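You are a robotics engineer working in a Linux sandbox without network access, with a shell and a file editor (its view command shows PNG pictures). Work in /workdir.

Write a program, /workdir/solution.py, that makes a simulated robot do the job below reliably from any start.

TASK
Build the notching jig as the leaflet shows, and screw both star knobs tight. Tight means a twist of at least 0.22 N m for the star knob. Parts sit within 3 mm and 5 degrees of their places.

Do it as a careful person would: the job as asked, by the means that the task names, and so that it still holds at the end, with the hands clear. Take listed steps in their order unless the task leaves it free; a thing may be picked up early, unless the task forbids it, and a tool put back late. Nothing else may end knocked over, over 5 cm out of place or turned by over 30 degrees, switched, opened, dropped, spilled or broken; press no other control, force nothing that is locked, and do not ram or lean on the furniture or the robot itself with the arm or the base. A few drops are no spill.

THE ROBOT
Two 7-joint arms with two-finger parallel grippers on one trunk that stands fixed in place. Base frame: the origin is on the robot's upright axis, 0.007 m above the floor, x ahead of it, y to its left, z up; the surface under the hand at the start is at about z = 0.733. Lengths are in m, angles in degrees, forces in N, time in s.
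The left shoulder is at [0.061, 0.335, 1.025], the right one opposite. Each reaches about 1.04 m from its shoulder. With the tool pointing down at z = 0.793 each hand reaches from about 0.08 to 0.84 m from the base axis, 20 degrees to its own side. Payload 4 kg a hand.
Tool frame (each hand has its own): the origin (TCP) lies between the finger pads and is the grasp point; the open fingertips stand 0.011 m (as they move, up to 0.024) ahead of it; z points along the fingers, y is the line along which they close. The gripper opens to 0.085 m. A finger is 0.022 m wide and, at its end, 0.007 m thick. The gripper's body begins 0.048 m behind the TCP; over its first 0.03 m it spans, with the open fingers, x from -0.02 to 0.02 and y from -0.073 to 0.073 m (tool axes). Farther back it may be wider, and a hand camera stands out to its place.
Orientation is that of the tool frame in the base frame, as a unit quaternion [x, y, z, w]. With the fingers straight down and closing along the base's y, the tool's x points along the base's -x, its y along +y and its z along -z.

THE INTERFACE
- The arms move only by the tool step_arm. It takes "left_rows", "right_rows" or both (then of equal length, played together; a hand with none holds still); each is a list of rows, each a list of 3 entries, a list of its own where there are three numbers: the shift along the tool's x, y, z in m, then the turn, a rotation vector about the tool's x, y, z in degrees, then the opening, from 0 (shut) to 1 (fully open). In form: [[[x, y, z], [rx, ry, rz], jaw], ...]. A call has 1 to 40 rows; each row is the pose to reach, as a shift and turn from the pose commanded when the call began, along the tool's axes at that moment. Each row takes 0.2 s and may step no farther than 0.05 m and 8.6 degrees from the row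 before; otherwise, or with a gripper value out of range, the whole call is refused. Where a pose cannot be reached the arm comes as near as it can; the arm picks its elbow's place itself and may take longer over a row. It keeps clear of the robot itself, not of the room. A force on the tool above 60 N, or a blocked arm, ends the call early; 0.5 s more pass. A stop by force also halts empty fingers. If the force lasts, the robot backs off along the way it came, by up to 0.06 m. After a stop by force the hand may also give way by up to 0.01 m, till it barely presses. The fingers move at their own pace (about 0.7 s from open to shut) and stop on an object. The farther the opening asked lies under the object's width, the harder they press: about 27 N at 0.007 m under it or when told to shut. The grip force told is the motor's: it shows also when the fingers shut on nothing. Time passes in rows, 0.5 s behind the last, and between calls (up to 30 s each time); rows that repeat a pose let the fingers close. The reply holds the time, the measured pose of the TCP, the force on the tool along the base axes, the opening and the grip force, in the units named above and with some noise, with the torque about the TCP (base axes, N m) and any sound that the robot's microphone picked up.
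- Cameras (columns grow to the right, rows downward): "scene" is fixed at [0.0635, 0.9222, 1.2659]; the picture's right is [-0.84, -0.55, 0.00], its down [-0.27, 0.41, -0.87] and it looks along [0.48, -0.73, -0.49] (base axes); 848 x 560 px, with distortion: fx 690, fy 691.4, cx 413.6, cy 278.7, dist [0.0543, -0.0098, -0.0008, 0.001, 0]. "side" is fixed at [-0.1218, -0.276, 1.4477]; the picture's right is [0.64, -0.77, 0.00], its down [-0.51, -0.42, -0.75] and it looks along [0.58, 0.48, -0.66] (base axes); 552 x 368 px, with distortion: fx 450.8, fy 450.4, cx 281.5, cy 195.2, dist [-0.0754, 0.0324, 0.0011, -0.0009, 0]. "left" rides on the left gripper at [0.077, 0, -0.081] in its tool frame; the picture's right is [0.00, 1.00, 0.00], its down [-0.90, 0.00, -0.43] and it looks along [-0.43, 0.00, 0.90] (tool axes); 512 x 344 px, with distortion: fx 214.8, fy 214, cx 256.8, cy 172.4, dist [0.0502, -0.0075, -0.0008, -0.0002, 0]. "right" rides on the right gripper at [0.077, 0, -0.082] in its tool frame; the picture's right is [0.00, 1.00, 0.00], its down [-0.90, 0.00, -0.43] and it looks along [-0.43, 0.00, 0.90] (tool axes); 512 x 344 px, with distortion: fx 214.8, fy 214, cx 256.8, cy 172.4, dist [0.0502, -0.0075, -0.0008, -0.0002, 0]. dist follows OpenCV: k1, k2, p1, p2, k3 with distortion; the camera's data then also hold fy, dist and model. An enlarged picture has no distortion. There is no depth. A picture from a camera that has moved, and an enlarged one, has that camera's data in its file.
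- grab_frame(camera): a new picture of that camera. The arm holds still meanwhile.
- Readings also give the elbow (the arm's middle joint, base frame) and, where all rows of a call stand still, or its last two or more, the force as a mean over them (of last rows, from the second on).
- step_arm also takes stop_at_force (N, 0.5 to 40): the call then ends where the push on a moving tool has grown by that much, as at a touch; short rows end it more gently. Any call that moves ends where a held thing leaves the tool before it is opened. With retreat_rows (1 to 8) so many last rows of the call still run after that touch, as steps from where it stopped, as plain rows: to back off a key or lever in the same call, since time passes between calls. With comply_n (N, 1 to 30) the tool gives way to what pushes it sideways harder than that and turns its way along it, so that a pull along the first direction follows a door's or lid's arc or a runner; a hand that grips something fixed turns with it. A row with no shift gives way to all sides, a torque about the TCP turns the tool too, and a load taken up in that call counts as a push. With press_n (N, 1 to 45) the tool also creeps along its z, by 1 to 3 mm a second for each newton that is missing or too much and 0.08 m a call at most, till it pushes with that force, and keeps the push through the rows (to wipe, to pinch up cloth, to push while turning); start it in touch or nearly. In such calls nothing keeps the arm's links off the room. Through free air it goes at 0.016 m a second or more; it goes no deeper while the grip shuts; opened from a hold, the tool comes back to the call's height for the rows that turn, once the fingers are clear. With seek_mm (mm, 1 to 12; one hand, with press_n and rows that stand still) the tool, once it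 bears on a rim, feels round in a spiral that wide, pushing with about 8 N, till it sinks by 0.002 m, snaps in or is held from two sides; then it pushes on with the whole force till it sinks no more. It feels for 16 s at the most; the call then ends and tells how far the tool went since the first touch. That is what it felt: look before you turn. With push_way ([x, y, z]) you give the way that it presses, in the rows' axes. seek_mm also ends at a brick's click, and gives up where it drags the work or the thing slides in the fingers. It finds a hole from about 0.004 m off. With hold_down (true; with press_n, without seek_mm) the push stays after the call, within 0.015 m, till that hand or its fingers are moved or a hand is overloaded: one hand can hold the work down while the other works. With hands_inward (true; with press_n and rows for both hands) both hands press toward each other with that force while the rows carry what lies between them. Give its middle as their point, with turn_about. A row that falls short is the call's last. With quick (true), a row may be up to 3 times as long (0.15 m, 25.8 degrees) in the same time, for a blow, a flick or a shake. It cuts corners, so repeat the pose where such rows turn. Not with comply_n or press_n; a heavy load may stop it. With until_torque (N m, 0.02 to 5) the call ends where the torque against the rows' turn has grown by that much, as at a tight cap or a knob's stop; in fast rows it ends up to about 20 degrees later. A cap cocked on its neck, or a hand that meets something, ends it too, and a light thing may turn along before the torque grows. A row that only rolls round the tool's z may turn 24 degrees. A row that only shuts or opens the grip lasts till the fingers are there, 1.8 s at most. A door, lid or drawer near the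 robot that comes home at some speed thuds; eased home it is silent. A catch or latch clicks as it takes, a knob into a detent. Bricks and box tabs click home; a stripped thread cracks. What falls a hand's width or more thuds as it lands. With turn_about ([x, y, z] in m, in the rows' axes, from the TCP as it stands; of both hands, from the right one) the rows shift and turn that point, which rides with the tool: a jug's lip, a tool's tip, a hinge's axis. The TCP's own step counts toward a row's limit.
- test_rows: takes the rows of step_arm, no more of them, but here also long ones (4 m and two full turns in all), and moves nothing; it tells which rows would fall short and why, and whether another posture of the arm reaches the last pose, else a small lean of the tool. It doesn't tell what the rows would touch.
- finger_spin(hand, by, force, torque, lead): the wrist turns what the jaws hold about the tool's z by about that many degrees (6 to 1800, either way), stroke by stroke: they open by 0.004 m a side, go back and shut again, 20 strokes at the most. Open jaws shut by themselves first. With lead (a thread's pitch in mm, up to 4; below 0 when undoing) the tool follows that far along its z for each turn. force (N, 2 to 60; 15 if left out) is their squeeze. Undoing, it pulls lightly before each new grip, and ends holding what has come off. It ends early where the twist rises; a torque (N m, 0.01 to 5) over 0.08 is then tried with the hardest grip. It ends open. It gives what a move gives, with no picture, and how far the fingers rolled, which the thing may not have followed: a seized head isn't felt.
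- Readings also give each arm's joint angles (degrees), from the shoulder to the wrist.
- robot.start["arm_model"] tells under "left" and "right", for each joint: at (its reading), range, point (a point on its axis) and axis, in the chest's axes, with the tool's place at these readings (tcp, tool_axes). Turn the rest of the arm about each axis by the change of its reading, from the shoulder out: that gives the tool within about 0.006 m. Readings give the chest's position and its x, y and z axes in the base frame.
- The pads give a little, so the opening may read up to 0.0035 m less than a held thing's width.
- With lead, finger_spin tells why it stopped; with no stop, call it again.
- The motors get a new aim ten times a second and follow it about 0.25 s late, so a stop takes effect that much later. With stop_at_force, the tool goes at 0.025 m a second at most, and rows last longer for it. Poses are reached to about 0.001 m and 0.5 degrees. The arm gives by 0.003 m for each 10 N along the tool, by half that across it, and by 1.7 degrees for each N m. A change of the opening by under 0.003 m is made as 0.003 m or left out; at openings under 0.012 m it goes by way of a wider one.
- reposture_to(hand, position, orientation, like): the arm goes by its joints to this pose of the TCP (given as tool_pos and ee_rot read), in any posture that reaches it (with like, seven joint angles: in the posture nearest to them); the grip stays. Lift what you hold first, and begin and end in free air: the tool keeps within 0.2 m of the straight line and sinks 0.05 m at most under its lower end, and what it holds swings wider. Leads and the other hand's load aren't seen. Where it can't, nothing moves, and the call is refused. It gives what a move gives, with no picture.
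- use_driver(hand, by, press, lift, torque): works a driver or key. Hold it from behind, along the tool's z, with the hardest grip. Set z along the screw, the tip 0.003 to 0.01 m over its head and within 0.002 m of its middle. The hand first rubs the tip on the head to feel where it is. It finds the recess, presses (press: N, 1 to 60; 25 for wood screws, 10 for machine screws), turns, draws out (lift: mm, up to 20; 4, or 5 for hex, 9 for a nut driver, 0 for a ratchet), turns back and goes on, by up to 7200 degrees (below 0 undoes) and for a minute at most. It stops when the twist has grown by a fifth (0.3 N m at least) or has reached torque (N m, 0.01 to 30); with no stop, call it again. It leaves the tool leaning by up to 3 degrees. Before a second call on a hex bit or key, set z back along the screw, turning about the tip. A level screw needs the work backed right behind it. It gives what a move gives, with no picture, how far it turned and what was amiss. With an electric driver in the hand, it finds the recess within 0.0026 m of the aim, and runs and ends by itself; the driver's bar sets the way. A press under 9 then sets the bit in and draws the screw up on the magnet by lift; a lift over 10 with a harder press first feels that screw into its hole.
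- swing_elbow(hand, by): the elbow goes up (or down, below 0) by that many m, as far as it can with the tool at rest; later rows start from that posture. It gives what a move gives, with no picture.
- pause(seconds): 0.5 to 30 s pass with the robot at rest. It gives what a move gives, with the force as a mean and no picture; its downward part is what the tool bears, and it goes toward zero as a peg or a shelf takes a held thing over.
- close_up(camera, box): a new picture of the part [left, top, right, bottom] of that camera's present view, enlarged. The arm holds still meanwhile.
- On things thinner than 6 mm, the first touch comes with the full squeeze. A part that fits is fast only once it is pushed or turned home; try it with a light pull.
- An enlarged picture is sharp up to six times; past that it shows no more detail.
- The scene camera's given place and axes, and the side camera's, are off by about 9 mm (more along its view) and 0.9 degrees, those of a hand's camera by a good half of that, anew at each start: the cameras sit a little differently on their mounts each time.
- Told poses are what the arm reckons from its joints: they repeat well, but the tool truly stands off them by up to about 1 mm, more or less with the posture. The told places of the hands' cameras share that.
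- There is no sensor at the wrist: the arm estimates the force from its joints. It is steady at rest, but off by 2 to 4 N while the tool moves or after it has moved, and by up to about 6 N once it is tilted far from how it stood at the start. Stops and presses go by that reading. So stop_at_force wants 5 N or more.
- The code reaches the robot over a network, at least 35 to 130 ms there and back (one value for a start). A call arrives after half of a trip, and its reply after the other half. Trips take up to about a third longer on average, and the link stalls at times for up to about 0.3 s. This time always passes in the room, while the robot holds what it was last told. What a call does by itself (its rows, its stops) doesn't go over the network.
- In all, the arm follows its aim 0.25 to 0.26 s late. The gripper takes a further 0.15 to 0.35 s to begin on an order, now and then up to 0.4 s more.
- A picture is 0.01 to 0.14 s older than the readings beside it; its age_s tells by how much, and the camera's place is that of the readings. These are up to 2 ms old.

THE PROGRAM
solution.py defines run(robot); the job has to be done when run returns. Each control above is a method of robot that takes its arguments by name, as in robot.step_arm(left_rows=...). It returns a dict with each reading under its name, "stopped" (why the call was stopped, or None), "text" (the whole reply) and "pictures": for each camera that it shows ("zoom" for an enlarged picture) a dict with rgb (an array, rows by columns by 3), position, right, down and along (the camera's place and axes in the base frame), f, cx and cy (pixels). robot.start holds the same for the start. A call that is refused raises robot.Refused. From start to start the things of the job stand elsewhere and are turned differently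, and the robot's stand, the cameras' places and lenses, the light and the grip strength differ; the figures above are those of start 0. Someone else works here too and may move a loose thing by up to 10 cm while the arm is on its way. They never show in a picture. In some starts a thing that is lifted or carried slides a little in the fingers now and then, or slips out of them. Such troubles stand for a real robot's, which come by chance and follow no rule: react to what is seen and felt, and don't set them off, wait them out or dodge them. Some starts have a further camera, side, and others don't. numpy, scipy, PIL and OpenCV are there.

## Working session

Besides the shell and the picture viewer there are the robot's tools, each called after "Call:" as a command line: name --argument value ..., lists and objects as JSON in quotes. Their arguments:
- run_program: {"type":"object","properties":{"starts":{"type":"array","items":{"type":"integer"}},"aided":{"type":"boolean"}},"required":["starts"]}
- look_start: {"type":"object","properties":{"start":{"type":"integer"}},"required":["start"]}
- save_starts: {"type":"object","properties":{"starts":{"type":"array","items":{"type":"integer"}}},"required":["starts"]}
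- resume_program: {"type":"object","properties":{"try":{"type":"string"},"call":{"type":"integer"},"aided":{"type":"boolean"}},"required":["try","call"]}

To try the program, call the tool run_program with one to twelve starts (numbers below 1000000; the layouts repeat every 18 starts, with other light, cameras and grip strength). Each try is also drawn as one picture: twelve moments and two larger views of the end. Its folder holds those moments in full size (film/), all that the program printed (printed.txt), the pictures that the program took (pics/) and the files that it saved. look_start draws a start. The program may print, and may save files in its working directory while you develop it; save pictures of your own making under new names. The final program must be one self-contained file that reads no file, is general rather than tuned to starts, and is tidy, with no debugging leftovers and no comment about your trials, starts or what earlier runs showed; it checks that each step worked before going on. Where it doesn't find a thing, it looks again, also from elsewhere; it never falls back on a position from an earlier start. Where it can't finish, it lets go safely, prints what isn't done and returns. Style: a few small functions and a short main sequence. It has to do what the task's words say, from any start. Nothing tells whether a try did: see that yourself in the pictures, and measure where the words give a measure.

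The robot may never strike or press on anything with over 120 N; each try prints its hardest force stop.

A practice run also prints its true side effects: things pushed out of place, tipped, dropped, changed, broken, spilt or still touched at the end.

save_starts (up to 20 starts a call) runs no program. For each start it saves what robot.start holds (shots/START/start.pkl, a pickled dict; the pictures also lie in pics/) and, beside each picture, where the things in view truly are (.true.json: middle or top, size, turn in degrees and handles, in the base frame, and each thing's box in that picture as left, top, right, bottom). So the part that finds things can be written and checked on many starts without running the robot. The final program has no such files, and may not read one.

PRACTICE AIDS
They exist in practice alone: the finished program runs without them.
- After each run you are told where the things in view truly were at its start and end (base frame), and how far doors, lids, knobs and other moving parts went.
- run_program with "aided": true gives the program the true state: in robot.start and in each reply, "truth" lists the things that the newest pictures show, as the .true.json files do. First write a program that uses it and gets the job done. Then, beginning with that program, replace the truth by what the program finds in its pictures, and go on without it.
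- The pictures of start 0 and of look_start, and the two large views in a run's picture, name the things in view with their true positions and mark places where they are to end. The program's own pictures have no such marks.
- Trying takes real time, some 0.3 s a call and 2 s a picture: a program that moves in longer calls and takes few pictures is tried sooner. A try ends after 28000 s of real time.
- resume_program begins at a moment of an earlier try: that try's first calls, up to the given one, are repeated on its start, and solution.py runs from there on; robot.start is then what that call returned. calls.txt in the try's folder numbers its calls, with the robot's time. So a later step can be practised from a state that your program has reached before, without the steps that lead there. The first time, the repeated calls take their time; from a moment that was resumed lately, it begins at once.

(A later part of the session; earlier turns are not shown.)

```bash
cd /workdir && sed -n 245,470p dev/src/f_job.py
```

```text
        if abs(hand.width - plan.width + 1) > 3.5:
            hand.setbacks.append(hand.T)
            raise Trouble(f"the fingers missed the {part.name}")
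        return hand

    def pick(self, part, plan):
        hand = self.grasp(part, plan)
        views = hand.look(part.corners)
        part.source, part.T = part.T, part.T @ plan.tipped @ inv(plan.tool)
        part.T = part.T @ at(yaw=offset(part.T, hand.T @ inv(plan.tool))[5])
        across = abs(plan.tool[:3, 1])
        leeway = np.r_[0.01 + 2 * across, 5.05 - 5 * across] if part.long else (2, 2, 2, 5, 5, 0.01 if part is self.index else 5)
        fit(views, [part], {part: np.minimum(part.leeway, leeway)}, 2, self.scene)
        hand.load = part
        part.attach(hand)
        hand.rise((self.lifted(part.T) - part.T)[2, 3])
        return hand

    def present(self, hand, part):
        """Brings the held part just over the place where it enters its seat."""
        aside = at(y=-0.7 * part.seat[1, 3] * part.long)
        self.fly(hand, self.lifted(part.base.T @ aside @ part.seat) @ inv(part.local))
        self.measure_load(hand)
        self.measure_base(hand, part, 6)
        hand.move(part.home @ at(z=part.entry + 5) @ inv(part.local))
        if self.measure_load(hand) < 0.45:
            raise Trouble(f"the {part.name} has shifted in the fingers")
        if not part.long:
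            self.measure_base(hand, part, 2)
        hand.settle(part.home @ at(z=part.entry + 5) @ inv(part.local))

    def enter(self, hand, part):
        """Dips a long part onto the tips of its pins, nudging its ends till neither is caught.
        Pushed farther with one end caught, it would tip and jam."""
        above = part.T
        for x, front, rear in NUDGES:
            hand.settle(above @ at(x, (front + rear) / 2, yaw=np.degrees((front - rear) / 225)) @ inv(part.local))
            free = hand.dip(1, 1, 1)
            hand.wiggle(5)
            push, moment = hand.dip(2, 1, 1) - free
            if push / 2 + abs(moment) / 0.225 < 1.4:
                return True
            hand.rise(12)
        return False

    def insert(self, hand, part):
        """Lowers the part into its seat, feeling for the way if it lands on a rim."""
        tips = apply(inv(part.local), hand_points(hand.width))[:, 2].min()
        floor = part.home[2, 3] + max(0.7 - tips, 0)
        if not part.long or self.enter(hand, part):
            hand.lower(part.T[2, 3] - floor + 0.7)
            for seek in (2, 2, 4):
                if part.T[2, 3] > floor + 1.5:
                    hand.press(press_n=7, seek_mm=seek)
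        if part.T[2, 3] <= floor + 1.5:
            return True
        hand.rise(max(part.home[2, 3] + part.entry + 15 - part.T[2, 3], 1))
        return False

    def start_thread(self, hand, knob):
        """Sets the knob on its stud and gives it a first turn."""
        hand.lower(9)
        hand.twist(knob.T, STROKE, press_n=5)
        knob.turned = STROKE
        self.measure_load(hand)
        self.measure_base(hand, knob, 3)
        if knob.engaged(knob.entry):
            return True
        hand.twist(knob.T, -STROKE - 20)
        hand.rise(15)
        return False

    def let_go(self, hand):
        if hand.load:
            hand.load.attach(None)
        hand.load = None
        hand.jaws(min(max(hand.width + 10, 16), 85))
        hand.rise(40)

    def set_down(self, hand, place):
        part = hand.load
        self.fly(hand, self.lifted(place) @ inv(part.local))
        self.measure_load(hand)
        hand.move(at(z=30) @ place @ inv(part.local))
        hand.lower(part.T[2, 3] - place[2, 3] + 0.5, 3)
        self.let_go(hand)
        part.T = place
        self.rise_clear(hand)

    def rise_clear(self, hand):
        hand.rise(max(self.table + CARRY_HEIGHT + 24 - hand.T[2, 3], 1))

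    def check_seat(self, hand, part):
        """Looks whether the part that was let go sits where it belongs."""
        rise = offset(part.home, part.T)[2] if part in self.knobs else 0
        turn = offset(part.home, part.T)[5] if part in self.knobs else 0
        views = hand.look(None, part.corners)
        self.measure_base(hand, part, 4, views)
        guesses = [part.home @ at(z=rise, yaw=turn)] + [part.T] * part.long
        share, part.T = best_of(self.tried(part, views, guesses, 2))
        if share < 0.55 or not part.engaged(rise + 2):
            raise Trouble(f"the {part.name} does not sit in its place")

    def way_out(self, part):
        """The shift that takes a part into the open, not far from the deck."""
        outline, options = apply(part.T, part.shape.edges[::10, :3]) + 11 * UP, []
        around = np.vstack([outline + aside for aside in circle(0, 0, 0, 20, 8)])
        for shift in (*circle(0, 0, 0, 35, 16), *circle(0, 0, 0, 60, 16)):
            cost = self.crowding(around + shift, part) + sum(self.crowding(outline + k / 4 * shift, part) for k in (1, 2, 3, 4))
            end = part.T[:3, 3] + shift
            options.append((cost + norm(end - self.deck.T[:3, 3]) / 100 + max(abs(end[0] - 500) - 170, 0) / 10, shift))
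        return min(options, key=FIRST)[1]

    def drag(self, part):
        """Draws a part that cannot be gripped where it lies into the open, under the fingertips."""
        shift, line = self.way_out(part), apply(part.T, (0, 0, part.waist)) + np.outer(np.arange(50), UP)
        spot = line[part.shape.distance(apply(inv(part.T), line)) < 1][-1]
        for spots in ([spot], circle(*spot, 9, 8)):
            cost, hand, T = min(((cost + self.tightness(T, 0, part), hand, T) for hand in self.hands
                                 for cost, T in hand.pressings(spots)), key=FIRST, default=(np.inf, None, None))
            if cost < 100:
                break
        else:
            raise Trouble(f"there is no way to handle the {part.name}")
        self.take_turn(hand)
        self.touch(hand, T)
        hand.press(shift, press_n=8)
        self.rise_clear(hand)
        self.park(hand)
        part.T = at(*shift) @ part.T
        self.find(part, self.survey())

    def plan_relays(self, part, rest):
        """The plans that put a small part on the deck in this posture, each with its place; the best first."""
        places = [self.deck.T @ at(x, -15, 20, yaw) @ rest for x in (-50, 15) for yaw in range(0, 360, 40)]
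        options = [(self.plan(part, place, part.slanted_holds(place)), place) for place in places]
        return sorted([(plan.cost, plan, place @ plan.there) for plan, place in options if plan.cost < 100], key=FIRST)

    def relay(self, part):
        """Puts a small part on the deck, where both hands get at it: upright, or so that it can be stood up next."""
        start, (standing, *lying) = part.T, part.rests()
        options = self.plan_relays(part, standing)
        for cost, plan, part.T in [] if options else [option for rest in lying for option in self.plan_relays(part, rest)[:12]]:
            options += [(cost + onward[0], plan, part.T) for onward in self.plan_relays(part, standing)[:1]]
        part.T = start
        if options:
            _, plan, place = min(options, key=FIRST)
            self.set_down(self.pick(part, plan), place)
        else:
            self.drag(part)

    def plan_passing(self, part, giver, taker):
        """Its cost, the giver's plan, where the hands meet, the taker's hold and where it puts the part."""
        side = np.sign(part.T[2, 1])
        meeting = at(500, 0, self.table + 180, 180 * (side != giver.sign)) @ pose(turn=(45 * side, 0, 0))
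        lift = min((Plan(cost + giver.strain(part.T @ tool) + giver.strain(self.lifted(part.T) @ tool) + giver.strain(meeting @ tool)
                         + self.tightness(part.T @ tool, width + 12, part), giver, tool, tool, width, at(), at())
                    for tool, width, cost in part.side_holds()), key=FIRST)
        tool, width, _ = min(part.holds([0]), key=lambda hold: taker.strain(meeting @ hold[0]))
        places = [at(x, y, self.table, yaw) for x in (350, 420, 490) for y in range(-150, 250, 50) for yaw in range(0, 360, 30)]
        cost, place = min(((self.crowding(apply(T @ at(z=11), part.shape.edges[::10, :3]), part) + taker.strain(T @ tool)
                            + self.best_turn(giver, part, T, tool, width)[0] + norm((T - part.home)[:3, 3]) / 200, T)
                           for T in [*places, self.deck.T @ at(0, -15, 20), self.deck.T @ at(0, -15, 20, 180)]), key=FIRST)
        return lift.cost + cost, lift, meeting, taker, tool, place

    def pass_over(self, part):
        """Stands up a long part that lies on its side, by passing it from one hand to the other."""
        _, lift, meeting, taker, tool, place = min((self.plan_passing(part, *hands) for hands in (self.hands, self.hands[::-1])), key=FIRST)
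        if lift.cost > 100:
            self.drag(part)
            return
        giver = self.pick(part, lift)
        giver.rise(70)
        self.fly(giver, meeting @ lift.tool)
        self.measure_load(giver)
        taker.opening = 50
        self.fly(taker, part.T @ tool @ at(z=-90))
        self.measure(taker.look(None), part, 6, (5, 5, 5, 1, 3, 3))
        taker.move(part.T @ tool, 10)
        taker.jaws(0)
        giver.load, taker.load, part.source = None, part, place
        part.attach(taker)
        part.local = inv(tool)
        giver.jaws(lift.width + 25)
        giver.move(giver.T @ at(z=-80), 10)
        self.park(giver)
        self.set_down(taker, place)

    def make_ready(self, part):
        """Stands the part up or moves it, till one hand can take it home. Returns the plan for that."""
        for _ in range(5):
            if part.T is None:
                raise Trouble(f"the {part.name} was not found")
            for x in () if part.fallen else (0, -45, 45, 70) if part.long else (0,):
                plan = self.plan(part, part.home, part.holds([0] if part in self.knobs else LEANS, frame=at(x)))
                if plan.cost < 100:
                    return plan
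            (self.relay if not part.long else self.pass_over if part.fallen else self.drag)(part)
        raise Trouble(f"the {part.name} cannot be brought to its place")

    def mount(self, part):
        if part.mounted:
            return
        plan, join = self.make_ready(part), self.start_thread if part in self.knobs else self.insert
        hand = self.pick(part, plan)
        part.seat = part.seat @ plan.there @ at(yaw=STROKE / 2 * (part in self.knobs))
        for _ in range(3):
            self.present(hand, part)
            if join(hand, part):
                break
        else:
            raise Trouble(f"the {part.name} does not go home")
        self.let_go(hand)
        self.check_seat(hand, part)
        part.attach(part.base)
        self.rise_clear(hand)

    # ---- tightening

    def prop(self, helper, arm):
        """The best pose for pressing the deck down, clear of these points of the other arm."""
        options, points = [], hand_points(0)[::5]
        spots = apply(self.deck.T, [(x, y, 20) for x in (-132, -60, 0, 60, 132) for y in (-45, -10)])
        for cost, T in helper.pressings(spots):
            links = helper.links(T)
            gap = min(cdist(apply(T, points), arm).min(), cdist(links, arm).min() - 50, cdist(links[:, :2], arm[:, :2]).min())
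```

```bash
cd /workdir && cat dev/src/a_geometry.py dev/src/b_shapes.py dev/src/e_find.py; cat dev/tail_drop.py dev/tail_x.py dev/tail_log.py
```

```text
"""Builds the notching jig in the leaflet's order and tightens its star knobs.

The parts are found by their outlines on the blue table and measured by fitting their edges in
the hand cameras' pictures. Poses are 4 x 4 matrices in the base frame; all lengths are in mm.
"""
import itertools
from collections import namedtuple
from contextlib import suppress
from functools import lru_cache
from operator import itemgetter

import cv2
import numpy as np
from numpy.linalg import inv, norm
from scipy.spatial import ConvexHull
from scipy.spatial.distance import cdist
from scipy.spatial.transform import Rotation

UP = np.array([0.0, 0.0, 1.0])
FIRST = itemgetter(0)
TABLE_COLOUR = np.array([72.0, 92.0, 112.0])
CELL = 2
GRID = np.dstack(np.mgrid[120:1040:CELL, -480:800:CELL])  # where the parts are looked for
LEANS = range(-40, 41, 10)  # degrees by which a hand may lean on a part
NUDGES = sorted(itertools.product((0, 1.6, -1.6), repeat=3), key=norm)[:11]  # lengthwise, and of either end
CARRY_HEIGHT = 108  # above the table
LEAD = 1.25  # of the studs' thread
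STROKE = 144  # degrees that a knob is turned with one grip
TIGHT = 0.22  # N m
ATTEMPTS = 10  # at any one step
SURE = 0.72  # share of a part's edges that has to show to leave no doubt

# Tones: the least and the most blueness, redness and brightness (the table's is about 0.8).
ANY = (-1.0, -1.0, 0.0), (1.0, 1.0, 99.0)
PALE = (-1.0, -1.0, 0.85), (0.08, 0.2, 99.0)
YELLOW = (-1.0, -1.0, 0.6), (-0.21, 0.2, 99.0)
GREY = (-0.14, -1.0, 0.6), (0.1, 0.04, 99.0)
DARK = (-1.0, -1.0, 0.0), (0.11, 0.27, 1.05)
RED = (-1.0, 0.27, 0.0), (0.0, 1.0, 99.0)


class Trouble(Exception):
    """A step did not work out."""


# ---------------------------------------------------------------- poses

def pose(shift=(0, 0, 0), turn=(0, 0, 0)):
    """The pose with this shift and this rotation vector (degrees)."""
    T = np.eye(4)
    T[:3, :3] = cv2.Rodrigues(np.radians(np.array(turn, float)))[0]
    T[:3, 3] = shift
    return T


def at(x=0, y=0, z=0, yaw=0):
    return pose((x, y, z), (0, 0, yaw))


def offset(A, B):
    """Shift and rotation vector that lead from A to B, along A's axes."""
    T = inv(A) @ B
    return np.r_[T[:3, 3], Rotation.from_matrix(T[:3, :3]).as_rotvec(degrees=True)]


def apply(T, points):
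    return np.asarray(points, float) @ T[:3, :3].T + T[:3, 3]


def wrap(angle, period=360):
    return (angle + period / 2) % period - period / 2


def bearing(v):
    return np.degrees(np.arctan2(v[1], v[0]))


def unit(v):
    return v / np.maximum(norm(v, axis=-1, keepdims=True), 1e-9)


# ---------------------------------------------------------------- shapes

class Shape:
    """Convex solids, with points and tangents along the edges that show in a picture."""

    def __init__(self):
        self.solids, self.corners, self.posts = [], [], []
        self.edges = np.zeros((0, 6))

    def solid(self, corners):
        self.corners.append(np.array(list(corners), float))
        self.solids.append(np.unique(ConvexHull(self.corners[-1]).equations.round(5), axis=0))
        return self

    def line(self, *points):
        for a, b in zip(np.array(points, float), np.array(points[1:], float)):
            n = int(norm(b - a) / 0.713) + 1
            along = a + np.outer((np.arange(n) + 0.5) / n, b - a)
            self.edges = np.r_[self.edges, np.c_[along, np.tile(unit(b - a), (n, 1))]]
        return self

    def loop(self, *points):
        return self.line(*points, points[0])

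    def ring(self, x, y, z, r):
        return self.loop(*circle(x, y, z, r, 48))

    def post(self, x, y, z0, z1, r):
        self.posts.append((x, y, z0, z1, r))
        return self.solid(np.r_[circle(x, y, z0, r, 10), circle(x, y, z1, r, 10)])

    def block(self, xs, ys, zs):
        return self.solid(itertools.product(xs, ys, zs))

    def profile(self, outline, width):
        """The edges of an outline in x and z that is drawn out along y."""
        for y in (-width / 2, width / 2):
            self.loop(*[(x, y, z) for x, z in outline])
        ways = unit(np.roll(outline, -1, axis=0) - np.array(outline, float))
        for (x, z), before, after in zip(outline, np.roll(ways, 1, axis=0), ways):
            if before @ after < 0.87:
                self.line((x, -width / 2, z), (x, width / 2, z))
        return self

    def edges_from(self, eye):
        """All edges, with the flanks of the posts as this eye sees them."""
        edges = [self.edges]
        for x, y, z0, z1, r in self.posts:
            way = eye[:2] - (x, y)
            spread = np.arccos(min(1, r / norm(way)))
            for a in np.radians(bearing(way)) + np.array([-spread, spread]):
                edges.append([(x + r * np.cos(a), y + r * np.sin(a), z, 0, 0, 1)
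                              for z in np.linspace(z0, z1, int((z1 - z0) / 0.713) + 1)])
        return np.vstack(edges)

    def hides(self, points, eye):
        """Which points cannot be seen from the eye (all in the shape's own frame)."""
        hidden = np.zeros(len(points), bool)
        rays = unit(eye - points)
        for planes in self.solids:
            rate = rays @ planes[:, :3].T + 1e-9
            meets = -(points @ planes[:, :3].T + planes[:, 3]) / rate
            enters = np.where(rate < 0, meets, 0).max(axis=1).clip(0)
            hidden |= np.where(rate > 0, meets, np.inf).min(axis=1) - enters > 0.7
        return hidden

    def distance(self, points):
        """About how far each point lies outside the shape."""
        return np.min([(points @ s[:, :3].T + s[:, 3]).max(axis=1) for s in self.solids], axis=0)


def circle(x, y, z, r, n):
    a = np.arange(n) * 2 * np.pi / n
    return np.c_[x + r * np.cos(a), y + r * np.sin(a), np.full(n, z)]


def slab(length, width, z0, z1):
    x, y = length / 2, width / 2
    return Shape().profile([(-x, z0), (x, z0), (x, z1), (-x, z1)], width).block((-x, x), (-y, y), (z0, z1))


def hump(half, foot, top):
    side = [(half, foot), (22, foot + 0.8 * (top - foot)), (10, top)]
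    return side + [(-x, z) for x, z in side[::-1]]


def deck_shape():
    shape = slab(300, 170, 8, 20).loop((48.7, 27.5, 20), (55.3, 27.5, 20), (55.3, 68.5, 20), (48.7, 68.5, 20))
    for side in (-1, 1):
        shape.line((0.45 * side, -85, 20), (0.45 * side, 85, 20))
        shape.post(125 * side, 58, 20, 71.5, 4).ring(125 * side, 58, 73.2, 3)
        shape.post(100 * side, -70, 20, 32.8, 4).ring(100 * side, -70, 20, 4).ring(100 * side, -70, 32.8, 4)
    return shape


def index_shape():
    shape = slab(40, 6, 1, 17).block((-19, 19), (-2, 2), (0, 18))
    for z in (0, 18):
        shape.loop((-19, -2, z), (19, -2, z), (19, 2, z), (-19, 2, z))
    return shape


def fence_shape():
    top, ys = hump(41, 42, 62), (-10, 10)
    outline = [(-150, 0), (48, 0), (48, 12.6), (56, 12.6), (56, 0), (150, 0), (150, 42), *top,
               (-52.5, 42), (-52.5, 34), (-83.5, 34), (-83.5, 42), (-150, 42)]
    shape = Shape().profile(outline, 20).ring(-125, 0, 42, 4.5).ring(125, 0, 42, 4.5)
    shape.block((-150, -83.5), ys, (0, 42)).block((-84, -52), ys, (0, 34)).block((-52.5, 150), ys, (0, 42))
    return shape.solid((x, y, z) for x, z in top for y in ys)


def bridge_shape():
    top, ys = hump(40, 24, 38), (-9, 9)
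    shape = Shape().profile([(-150, 0), (150, 0), (150, 24), *top, (-150, 24)], 18)
    shape.ring(-100, 0, 24, 4.25).ring(100, 0, 24, 4.25).block((-150, 150), ys, (0, 24))
    return shape.solid((x, y, z) for x, z in top for y in ys)


def stop_shape():
    side, ys = [(10.4, 30.2), (10.4, 0.3), (20.2, 0.3), (20.2, 47.7)], (-14.7, 14.7)
    shape = Shape().profile(side + [(-x, z) for x, z in side[::-1]], 29.4).block((-20.2, 20.2), ys, (30.2, 47.7))
    return shape.block((-20.2, -10.4), ys, (0.3, 47.7)).block((10.4, 20.2), ys, (0.3, 47.7))


def washer_shape():
    return Shape().post(0, 0, 0, 3, 12).ring(0, 0, 0, 12).ring(0, 0, 3, 12).ring(0, 0, 3, 4.3)


def knob_shape():
    shape = Shape().post(0, 0, 0, 13, 9.1).ring(0, 0, 0, 9.1).ring(0, 0, 25.4, 6)
    rims = [circle(0, 0, z, 17 + 2.85 * np.cos(np.arange(50) * np.pi / 5), 50) for z in (13.2, 24.7)]
    for lobe in range(0, 50, 10):
        shape.solid(rim[(lobe + k) % 50] for rim in rims for k in (-5, -1, 0, 1, 5, 25))
    return shape.loop(*rims[0]).loop(*rims[1])


def holder_shape():
    shape = slab(160, 80, 0, 14).loop((51, -21, 14), (59, -21, 14), (59, 21, 14), (51, 21, 14))
    return shape.post(-52, 0, 14, 24, 8).post(2, 0, 14, 24, 8)


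def leaflet_shape():
    """The leaflet on its stand, leaning back along y."""
    shape = Shape().loop((-210, -96, 0), (210, -96, 0), (210, 38, 265), (-210, 38, 265))
    return shape.solid((x, y, z) for x in (-210, 210) for y, z in ((-96, 0), (96, 0), (38, 265)))


def fingertips(opening):
    """How far the fingertips stand ahead of the TCP."""
    return np.sqrt(57.15 ** 2 - (opening / 2 - 6) ** 2) - 33.15


def gripper_shape(opening):
    shape, y, z = Shape(), opening / 2, fingertips(opening)
    for side in (-1, 1):
        shape.block((-11.5, 11.5), (side * (y - 0.5), side * (y + 8.5)), (z - 40, z + 0.3))
        shape.solid((x, side * (y + out), z - back) for x in (-9, 9) for out, back in ((5, 2), (15, 12), (18, 45), (5, 45)))
        knuckle = [(y - 1, z - 39), (y + 22, z - 39), (y + 34, z - 52), (73, -66), (50, -90), (5, -90)]
        shape.solid((x, side * out, along) for x in (-21, 21) for out, along in knuckle)
    return shape.solid((side * x, y, z) for side in (-1, 1) for x, z in ((11, -48), (24, -55), (24, -90)) for y in (-40, 40))


@lru_cache
def hand_shape(opening):
    """The gripper with its camera and the wrist."""
    return gripper_shape(opening).block((55, 110), (-24, 24), (-115, -66)).block((-70, 100), (-48, 48), (-310, -100))


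@lru_cache
def hand_points(opening):
    """Points all over a hand, to judge the room that it needs."""
    spans = [np.linspace(a, b, 5) for corners in hand_shape(opening).corners for a, b in itertools.combinations(corners, 2)]
    return np.unique(np.vstack(spans).round(2), axis=0)


# ---------------------------------------------------------------- finding by colour

def top_view(views, tone, height):
    """Two maps of the table at this height: how much each cell has the tone, and whether any
    view sees the table through it."""
    points = np.dstack([GRID, np.full(GRID.shape[:2], height)])
    toned, weights, empty = 0, 1e-3, 0
    for view in views:
        red, green, blue = view.rgb[..., 0], view.rgb[..., 1], blueness(view.rgb)
        table = blue >= min(0.125, blue.max())
        looks = np.dstack([blue, (red - green) / (red + green + 6), red / (np.median(green[table]) + 1)])
        clear = np.ones(red.shape)
        for corners in view.stance.shape.corners:
            cv2.fillConvexPoly(clear, cv2.convexHull(view.project(apply(view.stance.T, corners)).astype(np.int32)), 0)
        px = view.project(points)
        weight = sample(cv2.erode(clear, np.ones((13, 13)), borderValue=0), px) * unit(view.camera[:3, 3] - points)[..., 2] ** 4
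        toned, weights = toned + weight * sample(cv2.inRange(looks, *tone) / 255, px), weights + weight
        empty = np.maximum(empty, sample(1.0 * table, px) * (weight > 0.1))
    return toned / weights, empty


def table_top(empty):
    """The cells within the table's outline."""
    cells = cv2.findNonZero(cv2.erode((empty > 0.5).astype(np.uint8), np.ones((5, 5))))
    return 1 if cells is None else cv2.fillConvexPoly(np.zeros(empty.shape), cv2.convexHull(cells), 1)


def likely_places(filled, empty, corners):
    """The places, best first, where the corners' outline is filled and its margin is empty."""
    radius = norm(corners[:, :2], axis=1).max()
    half = int(radius / CELL) + 6
    yaws, scores = np.arange(0, 180, 3 if radius > 100 else 10), []
    for yaw in yaws:
        inside = np.zeros((2 * half + 1,) * 2)
        outline = apply(at(yaw=yaw), corners)[:, 1::-1] / CELL + half
        cv2.fillConvexPoly(inside, cv2.convexHull((16 * outline).astype(np.int32)), 1, shift=4)
        margin = cv2.dilate(inside, cv2.getStructuringElement(cv2.MORPH_ELLIPSE, (11, 11))) - inside
        scores.append(cv2.filter2D(filled, -1, inside / inside.sum()) ** 2 * cv2.filter2D(empty, -1, margin / margin.sum()))
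    best, turned = np.max(scores, axis=0), yaws[np.argmax(scores, axis=0)]
    peaks = (best >= cv2.dilate(best, np.ones((9, 9)))) & (best > 0.05)
    found = sorted(zip(best[peaks], GRID[peaks], turned[peaks]), key=FIRST, reverse=True)
    return [at(x, y, yaw=yaw) for _, (x, y), yaw in found[:100]]


def likely_bars(points):
    """The middles and directions, as poses, of the two bars that hold the most of these points."""
    points = np.random.default_rng(0).permutation(points)[:2000]
    for _ in range(2):
        if len(points) > 20:
            ways = unit(points - np.roll(points, 1, axis=0))
            near = (norm(np.cross(points - points[:, None], ways[:, None]), axis=2) < 25) & (cdist(points, points) < 240)
            members = near[near.sum(axis=1).argmax()]
            bar, points = points[members], points[~members]
            way = np.linalg.svd(bar - bar.mean(axis=0), full_matrices=False)[2][0]
            yield at(*bar.mean(axis=0), bearing(way)) @ pose(turn=(0, -np.degrees(np.arcsin(way[2])), 0))



# ======== development tail: practise recovery by opening the jaws on the way (run aided: truth is only logged)
def _truth(robot, name):
    for t in robot.grab_frame(camera='scene').get('truth', []):
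        if name.split()[0] in t['name'] and 'holder' not in t['name']: log('  TRUTH', t['name'], t['centre'], 'yaw', t['yaw'], 'tilt', t['tilt'], t['foot_top_z'])
def run(robot):
    robot = Spy(robot); job = Job(robot); job.recover()
    rng = np.random.default_rng(int(robot.start['pictures']['left']['rgb'].sum()) + SEED)
    present = Job.present; todo = dict(DROPS)
    def dropping(self, hand, part):
        if todo.get(part.name):
            todo[part.name] -= 1
            route = hand.route(self.lifted(part.base.T @ at(y=-0.7 * part.seat[1, 3] * part.long) @ part.seat) @ inv(part.local))
            part.way = getattr(part, 'way', None) or [T @ part.local for T in route]
            spot = part.way[int(rng.uniform(*SPAN) * (len(part.way) - 0.01))]
            self.fly(hand, min((spot @ turn @ inv(part.local) for turn in (at(), at(yaw=180))), key=hand.strain))
            if TILT: hand.move(hand.T @ pose(turn=(rng.uniform(-TILT, TILT), 0, 0)))
            hand.load = None; part.carrier = part.local = None; hand.jaws(min(hand.width + 12, 85)); _truth(robot, part.name)
            raise Trouble('DROP')
        present(self, hand, part)
    Job.present = dropping
    for part in job.steps:
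        if part.name in SKIP or part in (job.washers[1], job.knobs[1]): continue
        try: job.persist(job.mount, part); print('OK', part.name)
        except Trouble as e: print('FAILED', part.name)
ATTEMPTS = 9
DROPS={'washer':4}; SPAN=(0.1,0.9); TILT=0; SEED=3; SKIP=('index block','stop block','bridge','star knob')

# ======== development tail: logging
import time as _time, pickle as _pickle
np.set_printoptions(precision=2, suppress=True, linewidth=200)
_LOG = open('log.txt', 'w')
def log(*a): print(*a, file=_LOG, flush=True)
class Spy:
    def __init__(s, robot):
        s._r = robot; s.start = robot.start; s.Refused = robot.Refused; s.n = 0; s.truth = {}; s.last = robot.start
        s.rec = open('rec.pkl', 'wb'); _pickle.dump(('start', {}, robot.start), s.rec)
    def __getattr__(s, name):
        def call(**kw):
            r = getattr(s._r, name)(**kw); s.n += 1; s.last = r
            _pickle.dump((name, kw, r), s.rec); s.rec.flush()
            for k in r:
                if 'sound' in k or 'heard' in k or 'microph' in k: log('  SOUND', k, r[k]); r[k] == 'thud' or print('SOUND', r[k], s.n)
            side = kw.get('hand') or ('left' if 'left_rows' in kw else 'right' if 'right_rows' in kw else None)
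            if side and 'time' in r:
                rows = kw.get(side + '_rows')
                extra = {k: v for k, v in kw.items() if not k.endswith('rows') and k not in ('hand', 'position', 'orientation', 'like', 'push_way')}
                other = {k: v for k, v in r.items() if not k.startswith(('left', 'right', 'chest', 'stopped')) and k not in ('text', 'time', 'truth', 'pictures', 'stopped')}
                log(f"   #{s.n} t={r['time']} {name[:4]} {side[0]}", (f"{len(rows)}r {np.array(rows[-1][0]) * 1000} {np.round(rows[-1][1], 1)}" if rows else ''), extra or '',
                    '->', np.array(r[side + '_tool_pos']) * 1000, 'F', r[side + '_force'], 'Tz', r[side + '_torque'][2], 'w', round(r[side + '_gripper_width'] * 1000, 1), r[side + '_grip_force'],
                    'q', np.round(r[side + '_joint angles']).astype(int).tolist(), (r['stopped'] or '')[:90], other or '')
            return r
        return call
_fit = fit
def fit(views, parts, free, reach, scene=()):
    b = {k: k.T for k in free}; t = _time.time()
    q = _fit(views, parts, free, reach, scene)
    import sys
    if sys._getframe(1).f_code.co_name in ('follow_slide', 'loose_agreement') or (sys._getframe(1).f_code.co_name == 'tried' and reach > 2): return q
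    log('  fit', [p.name for p in parts], len(views), f'r{reach} q={q:.2f} {_time.time() - t:.1f}s', *[offset(b[k], k.T) for k in list(free)[:2]], '@', parts[0].T[:3, 3], round(bearing(parts[0].T[:, 0]), 2))
    return q
def _traced(name):
    f = getattr(Job, name)
    def g(self, *a, **k):
        if name != 'plan': log(name.upper(), [getattr(x, 'name', None) or x.side for x in a if isinstance(x, (Body, Hand))], 'call', getattr(self.robot, 'n', ''))
        try: r = f(self, *a, **k)
        except Trouble as e:
            if not hasattr(e, 'told'): e.told = 1; log('TROUBLE', e, self.robot.n); print('@', self.robot.n, end=' ')
            raise
        if name == 'plan' and r[0] < 100 and np.allclose(a[1], a[0].home): log('  plan', round(r[0], 2), r[1].side, offset(DOWN, r[2]), offset(r[2], r[3])[3].round())
        if name == 'plan_tightening': log('  plan', round(r[0], 2), r[1].side, r[6] is not None and (apply(inv(self.deck.T), r[6][:3, 3]), yaw_and_lean(r[6])))
        return r
    setattr(Job, name, g)
for _n in ('plan', 'pick', 'present', 'insert', 'check_seat', 'calibrate', 'screw', 'survey', 'relay', 'recover', 'mount', 'tighten', 'plan_tightening', 'start_thread', 'set_down', 'draw_near'):
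    if hasattr(Job, _n): _traced(_n)
_mh = Job.measure_load
def _measure_load(self, hand):
    part = hand.load; g = part.local; q = _mh(self, hand); log('  held', part.name, round(q, 2)); d = offset(g, part.local)
    if abs(d).max() > 1e-3: log('  SLID', part.name, d)
    if abs(d).max() > 2: print('SLID', part.name, round(abs(d).max()), end='; ')
    return q
Job.measure_load = _measure_load
_mt = Hand.mean_twist
def _mean_twist(self, about, step):
    v = _mt(self, about, step)
    if step > 0: self.felt = v
    else: log('  TWIST', round(self.felt - v, 2)); print('TW', round(self.felt - v, 2), end='; ')
    return v
Hand.mean_twist = _mean_twist
for _n in ('inspect', 'take_stock', 'pass_over', 'search', 'drag'): _traced(_n)
_tr = Job.tried
def _tried(self, part, views, guesses, reach=None):
    o = _tr(self, part, views, guesses, reach)
    if o and not reach and (len(o) > 4 or best_of(o)[0] < SURE or len(views) < 4):
        log('  tried', part.name, len(o), *[f'{q:.2f}{T[:3, 3].round()}{T[2, :3]}' for q, T in sorted(o, key=FIRST, reverse=True)[:2]])
    return o
Job.tried = _tried
_dp = Hand.dip
def _dip(self, *steps):
    v = _dp(self, *steps)
    if steps[0] == 1: self.free = v
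    else: p, m = v - self.free; log('  DIP', round(p, 1), round(m, 2)); print(f'{p / 2 + abs(m) / 0.225:.1f}', end=' ')
    return v
Hand.dip = _dip
_run = run
def run(robot):
    _run(Spy(robot))
_tc = Job.tried_closely
def _tried_closely(self, part, views, guesses):
    o = _tc(self, part, views, guesses)
    if o: log('  CLOSELY', part.name, len(o), *[f'{q:.2f}{T[:3, 3].round()}{T[2, :3]}' for q, T in sorted(o, key=FIRST, reverse=True)[:1]])
    return o
Job.tried_closely = _tried_closely
```

```bash
cd /workdir && cat dev/src/c_fit.py dev/src/d_hand.py
```

```text
# ---------------------------------------------------------------- measuring by edges

class Body:
    """Something whose pose T can be fitted: a part, a hand's stance, or a camera on its hand.
    A body that is attached to a carrier moves with it."""

    def __init__(self, T, shape=None, name=""):
        self.local, self.carrier, self.shape, self.name = T, None, shape, name

    @property
    def T(self):
        return self.carrier.T @ self.local if self.carrier else self.local

    @T.setter
    def T(self, T):
        self.local = inv(self.carrier.T) @ T if self.carrier else T

    def attach(self, carrier):
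        T, self.carrier = self.T, carrier
        self.T = T

    def gap(self, points):
        return self.shape.distance(apply(inv(self.T), points)).min()

    def hides(self, points, eye):
        back = inv(self.T)
        return self.shape.hides(apply(back, points), apply(back, eye))


class View:
    """A hand camera's picture. The hand's stance carries the fingers' shape."""

    def __init__(self, picture, stance, mount):
        self.stance, self.mount = stance, mount
        self.f, self.middle = picture["f"], np.array([picture["cx"], picture["cy"]])
        self.rgb = balanced(picture["rgb"].astype(np.float32))

    @property
    def camera(self):
        return self.stance.T @ self.mount.T

    def project(self, points):
        p = apply(inv(self.camera), points)
        return self.middle + self.f * p[..., :2] / np.maximum(p[..., 2:], 1)

    def shows(self, points, others=(), rim=4):
        """Which points lie in the picture, hidden by neither the fingers nor the others."""
        px = self.project(points)
        seen = np.all((px > rim) & (px < np.array(self.rgb.shape[1::-1]) - 1 - rim), axis=1)
        for body in (self.stance, *others):
            seen[seen] = ~body.hides(points[seen], self.camera[:3, 3])
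        return seen


def blueness(rgb):
    return (rgb[..., 2] - rgb[..., 0]) / (rgb[..., 2] + rgb[..., 0] + 6)


def balanced(rgb):
    """The picture without its colour cast, as judged by the table."""
    table = (blueness(cv2.blur(rgb, (5, 5))) > 0.09) & (rgb[..., 2] > 45)
    if table.mean() < 0.03:
        return rgb
    gain = TABLE_COLOUR / np.median(rgb[table], axis=0)
    return rgb * (gain / gain[1]).astype(np.float32)


def like_table(rgb):
    return np.clip((blueness(rgb) - 0.08) / 0.07, 0, 1)


def sample(image, px):
    px = px.astype(np.float32)
    return cv2.remap(image, px[..., 0], px[..., 1], cv2.INTER_LINEAR, borderMode=cv2.BORDER_REPLICATE)


class Edges:
    """The visible edge points of a part in a view, and the contrast found across each of them."""

    def __init__(self, view, part, scene, reach):
        self.view, self.part = view, part
        eye = view.camera[:3, 3]
        edges = part.shape.edges_from(apply(inv(part.T), eye))
        edges = edges[view.shows(apply(part.T, edges[:, :3]))]
        edges = edges[::len(edges) // 500 + 1]
        edges = edges[view.shows(apply(part.T, edges[:, :3]), {part, *scene})]
        self.points = edges[:, :3]
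        if len(edges) == 0:
            return
        world, tangents = apply(part.T, self.points), edges[:, 3:] @ part.T[:3, :3].T
        self.px = view.project(world)
        along = unit(view.project(world + 0.1 * tangents) - self.px)
        self.normals = along[:, ::-1] * (1, -1)
        self.scale = view.f / apply(inv(view.camera), world)[:, 2]
        span = np.ceil(reach * np.median(self.scale)) + 4
        self.steps = np.arange(-span, span + 0.1, 0.5)
        across = self.px[:, None] + self.steps[:, None] * self.normals[:, None]
        colours = np.mean([sample(view.rgb, across + k * along[:, None]) for k in (-1.5, -0.5, 0.5, 1.5)], axis=0)
        colours = cv2.GaussianBlur(colours, (9, 1), 1.4)
        self.slope = norm(np.gradient(colours, 0.5, axis=1), axis=2)
        contrast = self.slope / (norm(colours, axis=2) + 40)
        peaks = (self.slope >= np.roll(self.slope, 1, 1)) & (self.slope > np.roll(self.slope, -1, 1))
        peaks[:, :2] = peaks[:, -2:] = False
        self.merit = peaks * contrast ** 2 / (contrast ** 2 + 0.04 ** 2) * self.plausible(world, colours, scene)

    def plausible(self, world, colours, scene):
        """Favours steps that have the table on just the side where the model has it."""
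        eye = self.view.camera[:3, 3]
        aside = self.normals @ self.view.camera[:3, :2].T * np.maximum(0.8, 1.2 / self.scale)[:, None]
        table = like_table(colours)
        merit = 1.0
        for sign in (-1, 1):
            behind = eye + 1.5 * (world + sign * aside - eye)
            covered = np.any([body.hides(behind, eye) for body in {self.part, *scene}], axis=0)
            seen = table[:, np.clip(np.arange(len(self.steps)) + sign * 5, 0, len(self.steps) - 1)]
            merit = merit * np.where(covered[:, None], 1 - 0.7 * seen, 0.4 + 0.6 * seen)
        return merit

    def match(self, reach):
        """For each point: how many pixels off the best step near it lies, and its merit."""
        now = ((self.view.project(apply(self.part.T, self.points)) - self.px) * self.normals).sum(axis=1)
        spread = np.maximum(reach * self.scale, 1.5)[:, None]
        rows = np.arange(len(now))
        k = np.argmax(self.merit * np.exp(-((self.steps - now[:, None]) / spread) ** 2), axis=1)
        k = k.clip(1, len(self.steps) - 2)
        a, b, c = (self.slope[rows, k + i] for i in (-1, 0, 1))
        fine = (0.25 * (a - c) / np.minimum(a - 2 * b + c, -1e-6)).clip(-0.5, 0.5)
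        return self.steps[k] + fine - now, self.merit[rows, k]

    def rates(self, free):
        """How the points move across their edges, in pixels, as each free body shifts and turns."""
        camera, world = self.view.camera, apply(self.part.T, self.points)
        p = apply(inv(camera), world)
        pull = np.c_[self.normals, -(self.normals * p[:, :2]).sum(axis=1) / p[:, 2]]
        pull = pull @ camera[:3, :3].T * (self.view.f / p[:, 2:])
        frames = {self.part: (self.part.T, 1), self.view.stance: (self.view.stance.T, -1), self.view.mount: (camera, -1)}
        J = np.zeros((len(p), len(free), 6))
        for i, body in enumerate(free):
            if body in frames:
                T, sign = frames[body]
                own = sign * pull @ T[:3, :3]
                J[:, i] = np.c_[own, np.radians(np.cross(apply(inv(T), world), own))]
        return J.reshape(len(p), -1)


def fit(views, parts, free, reach, scene=()):
    """Moves the free bodies ({body: leeway in its six ways}) till the parts' edges lie on those
    in the pictures, looking `reach` mm to each side. Returns how well they agree then."""
    before = {body: body.T for body in free}
    stiffness = 1 / np.concatenate([np.array(v, float) for v in free.values()]) ** 2
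    while True:
        found = [Edges(view, part, (*parts, *scene), 1.5 * reach) for view in views for part in parts]
        found = [edges for edges in found if len(edges.points)]
        for _ in range(8):
            H = np.diag(stiffness)
            g = stiffness * np.concatenate([offset(body.T, before[body]) for body in free])
            for edges in found:
                miss, merit = edges.match(reach)
                weight = merit / (1 + (miss / np.maximum(reach * edges.scale, 1)) ** 2) ** 2
                weight /= np.maximum(reach * edges.scale / 2, 1.2) ** 2
                J = edges.rates(free)
                H, g = H + J.T @ (J * weight[:, None]), g + J.T @ (weight * miss)
            for body, step in zip(free, np.linalg.solve(H, g).reshape(-1, 6)):
                body.T = body.T @ pose(step[:3], step[3:])
            reach *= 0.85
        if reach < 0.3:
            return agreement(views, parts, scene)


def agreement(views, parts, scene=()):
    """The share of edge points that lie on edges in the pictures, both along and across the parts."""
    met, counted = np.zeros(3), np.full(3, 2.0)
    for view, part in itertools.product(views, parts):
        edges = Edges(view, part, (*parts, *scene), 0.5)
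        if len(edges.points):
            miss, merit = edges.match(0.3)
            weights = abs(unit(edges.rates([part])[:, :3]))
            met += ((abs(miss) < np.maximum(1, 0.3 * edges.scale)) & (merit > 0.15)) @ weights
            counted += weights.sum(axis=0)
    return 2 / (counted / (met + 0.01))[:2].sum()


def loose_agreement(view, part, scene):
    """The agreement if the hand stood a little aside from where it was reckoned to be."""
    reckoned = view.stance.T
    share = fit([view], [part], {view.stance: (1, 1, 0.01, 0.01, 0.01, 0.01)}, 1.5, scene)
    view.stance.T = reckoned
    return share


def best_of(options):
    """Of several (agreement, pose), the one that agrees best."""
    return max(options, key=FIRST, default=(0, None))


def follow_slide(views, part, across, scene):
    """Follows a held part that has sunk, shifted or, least likely, turned between the pads,
    which face `across` it. Returns how well it agrees with the views then."""
    start, still, sunk = part.T, agreement(views, [part], scene), []
    if still > 0.85:
        return still
    for drop in np.arange(-6, 30, 0.5):
        part.T = at(z=-drop) @ start
        sunk.append((agreement(views, [part], scene), part.T))
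    options = [(still + 0.15, start), best_of(sunk)]
    for part.T, reach, turn in ((options[1][1], 1, 0), (options[1][1], 4, 5), (start, 4, 0), (start, 4, 5), (start, 8, 5)):
        share = fit(views, [part], {part: np.r_[3 - 2.5 * across, 0.03 + turn * (across + 0.1)]}, reach, scene)
        options.append((share - 0.15 * (turn > 0), part.T))
    share, part.T = best_of(options)
    return share


# ---------------------------------------------------------------- hands

DOWN = pose(turn=(0, 180, 0))


def upright(place, yaw, lean=(0, 0, 0)):
    """A tool pose that points down, turned by yaw and then leant by a level rotation vector."""
    return pose(place, lean) @ at(yaw=yaw) @ DOWN


def yaw_and_lean(T):
    lean = unit(np.cross(-UP, T[:3, 2])) * np.degrees(np.arccos(np.clip(-T[2, 2], -1, 1)))
    return bearing((pose(turn=-lean) @ T @ DOWN)[:, 0]), lean


def camera_pose(picture):
    axes = Rotation.from_matrix(np.c_[picture["right"], picture["down"], picture["along"]])
    return pose(1000 * np.array(picture["position"]), axes.as_rotvec(degrees=True))


class Hand:
    """One arm with its gripper and its camera. T is the tool's measured pose, and the setbacks
    are poses at which something went wrong."""

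    def __init__(self, robot, side):
        self.robot, self.side, self.opening, self.load = robot, side, 85, None
        self.sign = 1 if side == "left" else -1
        self.setbacks = []
        self.note(robot.start)
        model = robot.start["arm_model"][side]
        joints = 1000 * np.array([*model["point"][1::2], model["tcp"]])
        self.shoulder = 1000 * np.array(robot.start["chest position"]) + joints[0]
        self.upper_arm, self.forearm, self.length = norm(np.diff(joints, axis=0), axis=1)
        self.lens = robot.start["pictures"][side]
        self.told_mount = inv(self.T) @ camera_pose(self.lens)
        self.mount = Body(self.told_mount)
        self.rest = upright((330, 500 * self.sign, 1060), 180 + 30 * self.sign)

    def note(self, reply):
        self.reply = reply
        turn = Rotation.from_quat(self.reading("ee_rot")).as_rotvec(degrees=True)
        self.T = pose(1000 * self.reading("tool_pos"), turn)
        return reply["stopped"]

    def reading(self, name):
        return np.array(self.reply[f"{self.side}_{name}"])

    @property
    def width(self):
        return 1000 * float(self.reading("gripper_width"))

    @property
    def overbent(self):
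        """Whether the wrist has gone past straight, so that it does not roll as expected."""
        return self.reading("joint angles")[5] < -10

    def joints(self, T):
        """Where elbow and wrist are for this tool pose, with the elbow up."""
        wrist = T[:3, 3] - self.length * T[:3, 2]
        far, way = norm(wrist - self.shoulder), unit(wrist - self.shoulder)
        along = np.clip((self.forearm ** 2 - self.upper_arm ** 2 + far ** 2) / (2 * far * self.forearm), -1, 1)
        return wrist - self.forearm * (along * way - np.sqrt(1 - along ** 2) * unit(UP - way * way[2])), wrist

    def links(self, T):
        """Points along the arm."""
        elbow, wrist = self.joints(T)
        joints = [self.shoulder, elbow, wrist, apply(T, (0, 0, -90))]
        return np.vstack([np.linspace(a, b, 8) for a, b in zip(joints, joints[1:])])

    def posture(self, T):
        """The arm's stretch (1 is straight), the wrist's bend and its roll."""
        elbow, wrist = self.joints(T)
        forearm = unit(wrist - elbow) @ T[:3, :3]
        return norm(wrist - self.shoulder) / (self.upper_arm + self.forearm), np.degrees(np.arccos(forearm[2])), bearing(forearm)

    def strain(self, T):
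        """How awkward a pose is for this arm; infinite where it is out of reach."""
        stretch, bend, roll = self.posture(T)
        to_other_arm = norm(self.joints(T)[1][:2] - self.shoulder[:2] * (1, -1))
        if not (0.345 < stretch < 0.985 and 12 < bend < 110 and to_other_arm > 175):
            return np.inf
        setbacks = sum(abs((T - setback) * (60, 60, 60, 1)).max() < 25 for setback in self.setbacks)
        return (30 * max(stretch - 0.93, 0.42 - stretch, 0) + max(30 - bend, 0) / 10
                + abs(roll) / 400 + max(abs(roll) - 150, 0) / 8 + 20 * setbacks)

    def pressings(self, spots):
        """Poses in which the shut fingers bear on one of these spots, each after its cost."""
        leans = [np.zeros(3), *circle(0, 0, 0, 15, 8), *circle(0, 0, 0, 30, 8), *circle(0, 0, 0, 42, 12)]
        for spot, lean, yaw in itertools.product(spots, leans, range(0, 360, 60)):
            T = upright(spot, yaw, lean) @ at(z=-fingertips(0))
            if self.strain(T) < np.inf:
                yield max(self.strain(T), self.strain(at(z=100) @ T)) + norm(lean) / 30, T

    def play(self, poses, start=None, **options):
        """One call through these poses; tells why it was stopped, if it was."""
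        steps = [offset(self.T if start is None else start, T) for T in poses]
        rows = [[(step[:3] / 1000).tolist(), step[3:].tolist(), float(self.opening) / 85] for step in steps]
        squeeze = self.reading("grip_force")
        stopped = self.note(self.robot.step_arm(**{f"{self.side}_rows": rows}, **options))
        if self.load and (self.width < 3 or "left the tool" in str(stopped)):
            lost, self.load = self.load, None
            lost.carrier = lost.local = None
            raise Trouble(f"the {lost.name} slipped out of the fingers")
        if self.load and self.reading("grip_force") < 0.8 * squeeze:
            raise Trouble(f"the {self.load.name} has slid off the pads")
        return stopped

    def path(self, goal, pace, detour=0, extra_turn=0):
        """Poses on the way to the goal. With a detour the turn is made that much nearer to the robot."""
        (yaw, lean), (goal_yaw, goal_lean) = yaw_and_lean(self.T), yaw_and_lean(goal)
        stops = [np.r_[self.T[:3, 3], yaw, lean], np.r_[goal[:3, 3], yaw + wrap(goal_yaw - yaw) + extra_turn, goal_lean]]
        if detour:
            middle = (stops[0][:3] + stops[1][:3]) / 2
            middle += detour * unit((self.shoulder - middle) * (1, 1, 0))
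            stops[1:1] = [np.r_[middle, stop[3:]] for stop in stops]
        poses = []
        for a, b in zip(stops, stops[1:]):
            rows = int(max(norm((b - a)[:3]) / pace, norm((b - a)[3:]) / 7)) + 1
            poses += [upright(v[:3], v[3], v[4:]) for v in np.linspace(a, b, rows + 1)[1:]]
        return poses

    def winding(self, path):
        """How far the wrist will be rolled at the end of the path."""
        rolls = [-self.sign * self.reading("joint angles")[6], *(self.posture(T)[2] for T in path)]
        return abs(np.degrees(np.unwrap(np.radians(rolls))[-1]))

    def route(self, goal, pace=30, detour=0):
        """The path that turns the way that the wrist allows."""
        return min((self.path(goal, pace, detour, extra_turn) for extra_turn in (0, -360, 360)), key=self.winding)

    def follow(self, poses):
        poses, start = [*poses, poses[-1], poses[-1]], self.T
        for k in range(0, len(poses), 16):
            stopped = self.play(poses[k:k + 16], start)
            start = poses[k:k + 16][-1]
            miss = offset(self.T, start)
            if stopped or norm(miss[:3]) > 15 or norm(miss[3:]) > 6:
                self.setbacks.append(poses[-1])
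                raise Trouble(f"the {self.side} hand's move ended early ({stopped or 'out of reach'})")

    def move(self, goal, pace=30):
        self.follow(self.path(goal, pace))

    def settle(self, goal, within=0.3):
        """Small corrections, till the tool and the ends of what it holds stand right over the goal."""
        lever = 2 if self.load and self.load.long else 1
        for attempt in range(10):
            miss = offset(self.T, goal)
            aside, high = norm(goal[:2, 3] - self.T[:2, 3]), abs(goal[2, 3] - self.T[2, 3])
            if max(aside, high / 3, *abs(miss[3:]) * (1, 1, lever)) < within * (1 + attempt / 10):
                return
            self.move(self.T @ pose(*0.6 * miss.reshape(2, 3)) if attempt else goal)

    def lower(self, by, step=1.5, force=8):
        """Straight down, stopping at a touch. Returns how far the tool stayed short."""
        floor = self.T[2, 3] - by
        depths = np.linspace(0, by, min(int(by / step), 37) + 2)[1:]
        self.play([at(z=-depth) @ self.T for depth in (*depths, by)], stop_at_force=force)
        return self.T[2, 3] - floor

    def dip(self, *steps):
        """Down by these steps. Returns the mean of the push and of the moment about the pads' axis."""
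        felt = []
        for step in steps:
            self.move(at(z=-step) @ self.T, 1.5)
            felt.append((self.reading("force")[2], self.reading("torque") @ self.T[:3, 1]))
        return np.mean(felt, axis=0)

    def wiggle(self, down):
        """Down in small circles."""
        rounds = [*np.tile(circle(0, 0, 0, 1.3, 6), (3, 1)), (0, 0, 0)]
        self.follow([at(x, y, -z) @ self.T for (x, y, _), z in zip(rounds, np.linspace(1.5, down, len(rounds)))])

    def rise(self, by):
        """Straight up, gently at first."""
        heights = by * np.linspace(0, 1, int(np.sqrt(by)) + 2)[1:] ** 2
        self.follow([at(z=height) @ self.T for height in heights])

    def press(self, slide=(0, 0, 0), **options):
        poses = [at(*shift) @ self.T for shift in np.linspace((0, 0, 0), slide, 6 + int(norm(slide) / 2))]
        self.play(poses, push_way=(-UP @ self.T[:3, :3]).tolist(), **options)

    def twist(self, about, by, pace=8, **options):
        """Turns clockwise round an upright thread, sinking as the thread does."""
        axis = at(*about[:3, 3])
        angles = [*np.linspace(0, by, int(abs(by) / pace) + 2)[1:], by]
        return self.play([axis @ at(z=-a * LEAD / 360, yaw=-a) @ inv(axis) @ self.T for a in angles], **options)

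    def rolled(self, start):
        """How far the tool has turned clockwise since it stood at that pose."""
        return wrap(offset(start, self.T)[5] - 90) + 90

    def mean_twist(self, about, step):
        """Turns on in six small steps. The arm's estimate of the twist scatters, so it is averaged."""
        readings = []
        for _ in range(6):
            self.twist(about, step, 2)
            readings.append(self.reading("torque")[2])
        return np.mean(readings)

    def straighten(self):
        """To the resting pose, with the elbow up."""
        like = [-self.sign * bearing(self.rest[:3, 3] - self.shoulder), 0, 0, 105, 0, 75, 0]
        if abs(self.reading("joint angles") - like).max() > 25 or norm(offset(self.T, self.rest)[:3]) > 20:
            self.note(self.robot.reposture_to(hand=self.side, position=(self.rest[:3, 3] / 1000).tolist(), like=like,
                                              orientation=Rotation.from_matrix(self.rest[:3, :3]).as_quat().tolist()))

    def jaws(self, opening):
        self.opening = opening
        self.play([self.T] * 3)

    def look(self, *regions):
        """One enlarged picture of each region (some points, or None for all there is to see)."""
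        pictures = [self.robot.close_up(camera=self.side, box=self.box(region))["pictures"]["zoom"] for region in regions]
        self.T = camera_pose(pictures[-1]) @ inv(self.told_mount)
        stance = Body(self.T, gripper_shape(self.width))
        return [View(picture, stance, self.mount) for picture in pictures]

    def box(self, region):
        size = np.array(self.lens["rgb"].shape[1::-1])
        if region is None:
            return [0, 0, *size.tolist()]
        p = apply(inv(self.T @ self.mount.T), region)
        rays = (p[:, :2] / np.maximum(p[:, 2:], 1)).clip(-2, 2)
        rays *= 1 + self.lens["dist"][0] * (rays ** 2).sum(axis=1, keepdims=True)
        px = (rays * self.lens["f"] + (self.lens["cx"], self.lens["cy"])).clip(0, size)
        half = size * np.clip(((np.ptp(px, axis=0) + 16) / size).max(), 1 / 6, 1) / 2
        middle = np.clip((px.min(axis=0) + px.max(axis=0)) / 2, half, size - half)
        return [int(v) for v in (*(middle - half), *(middle + half))]
```

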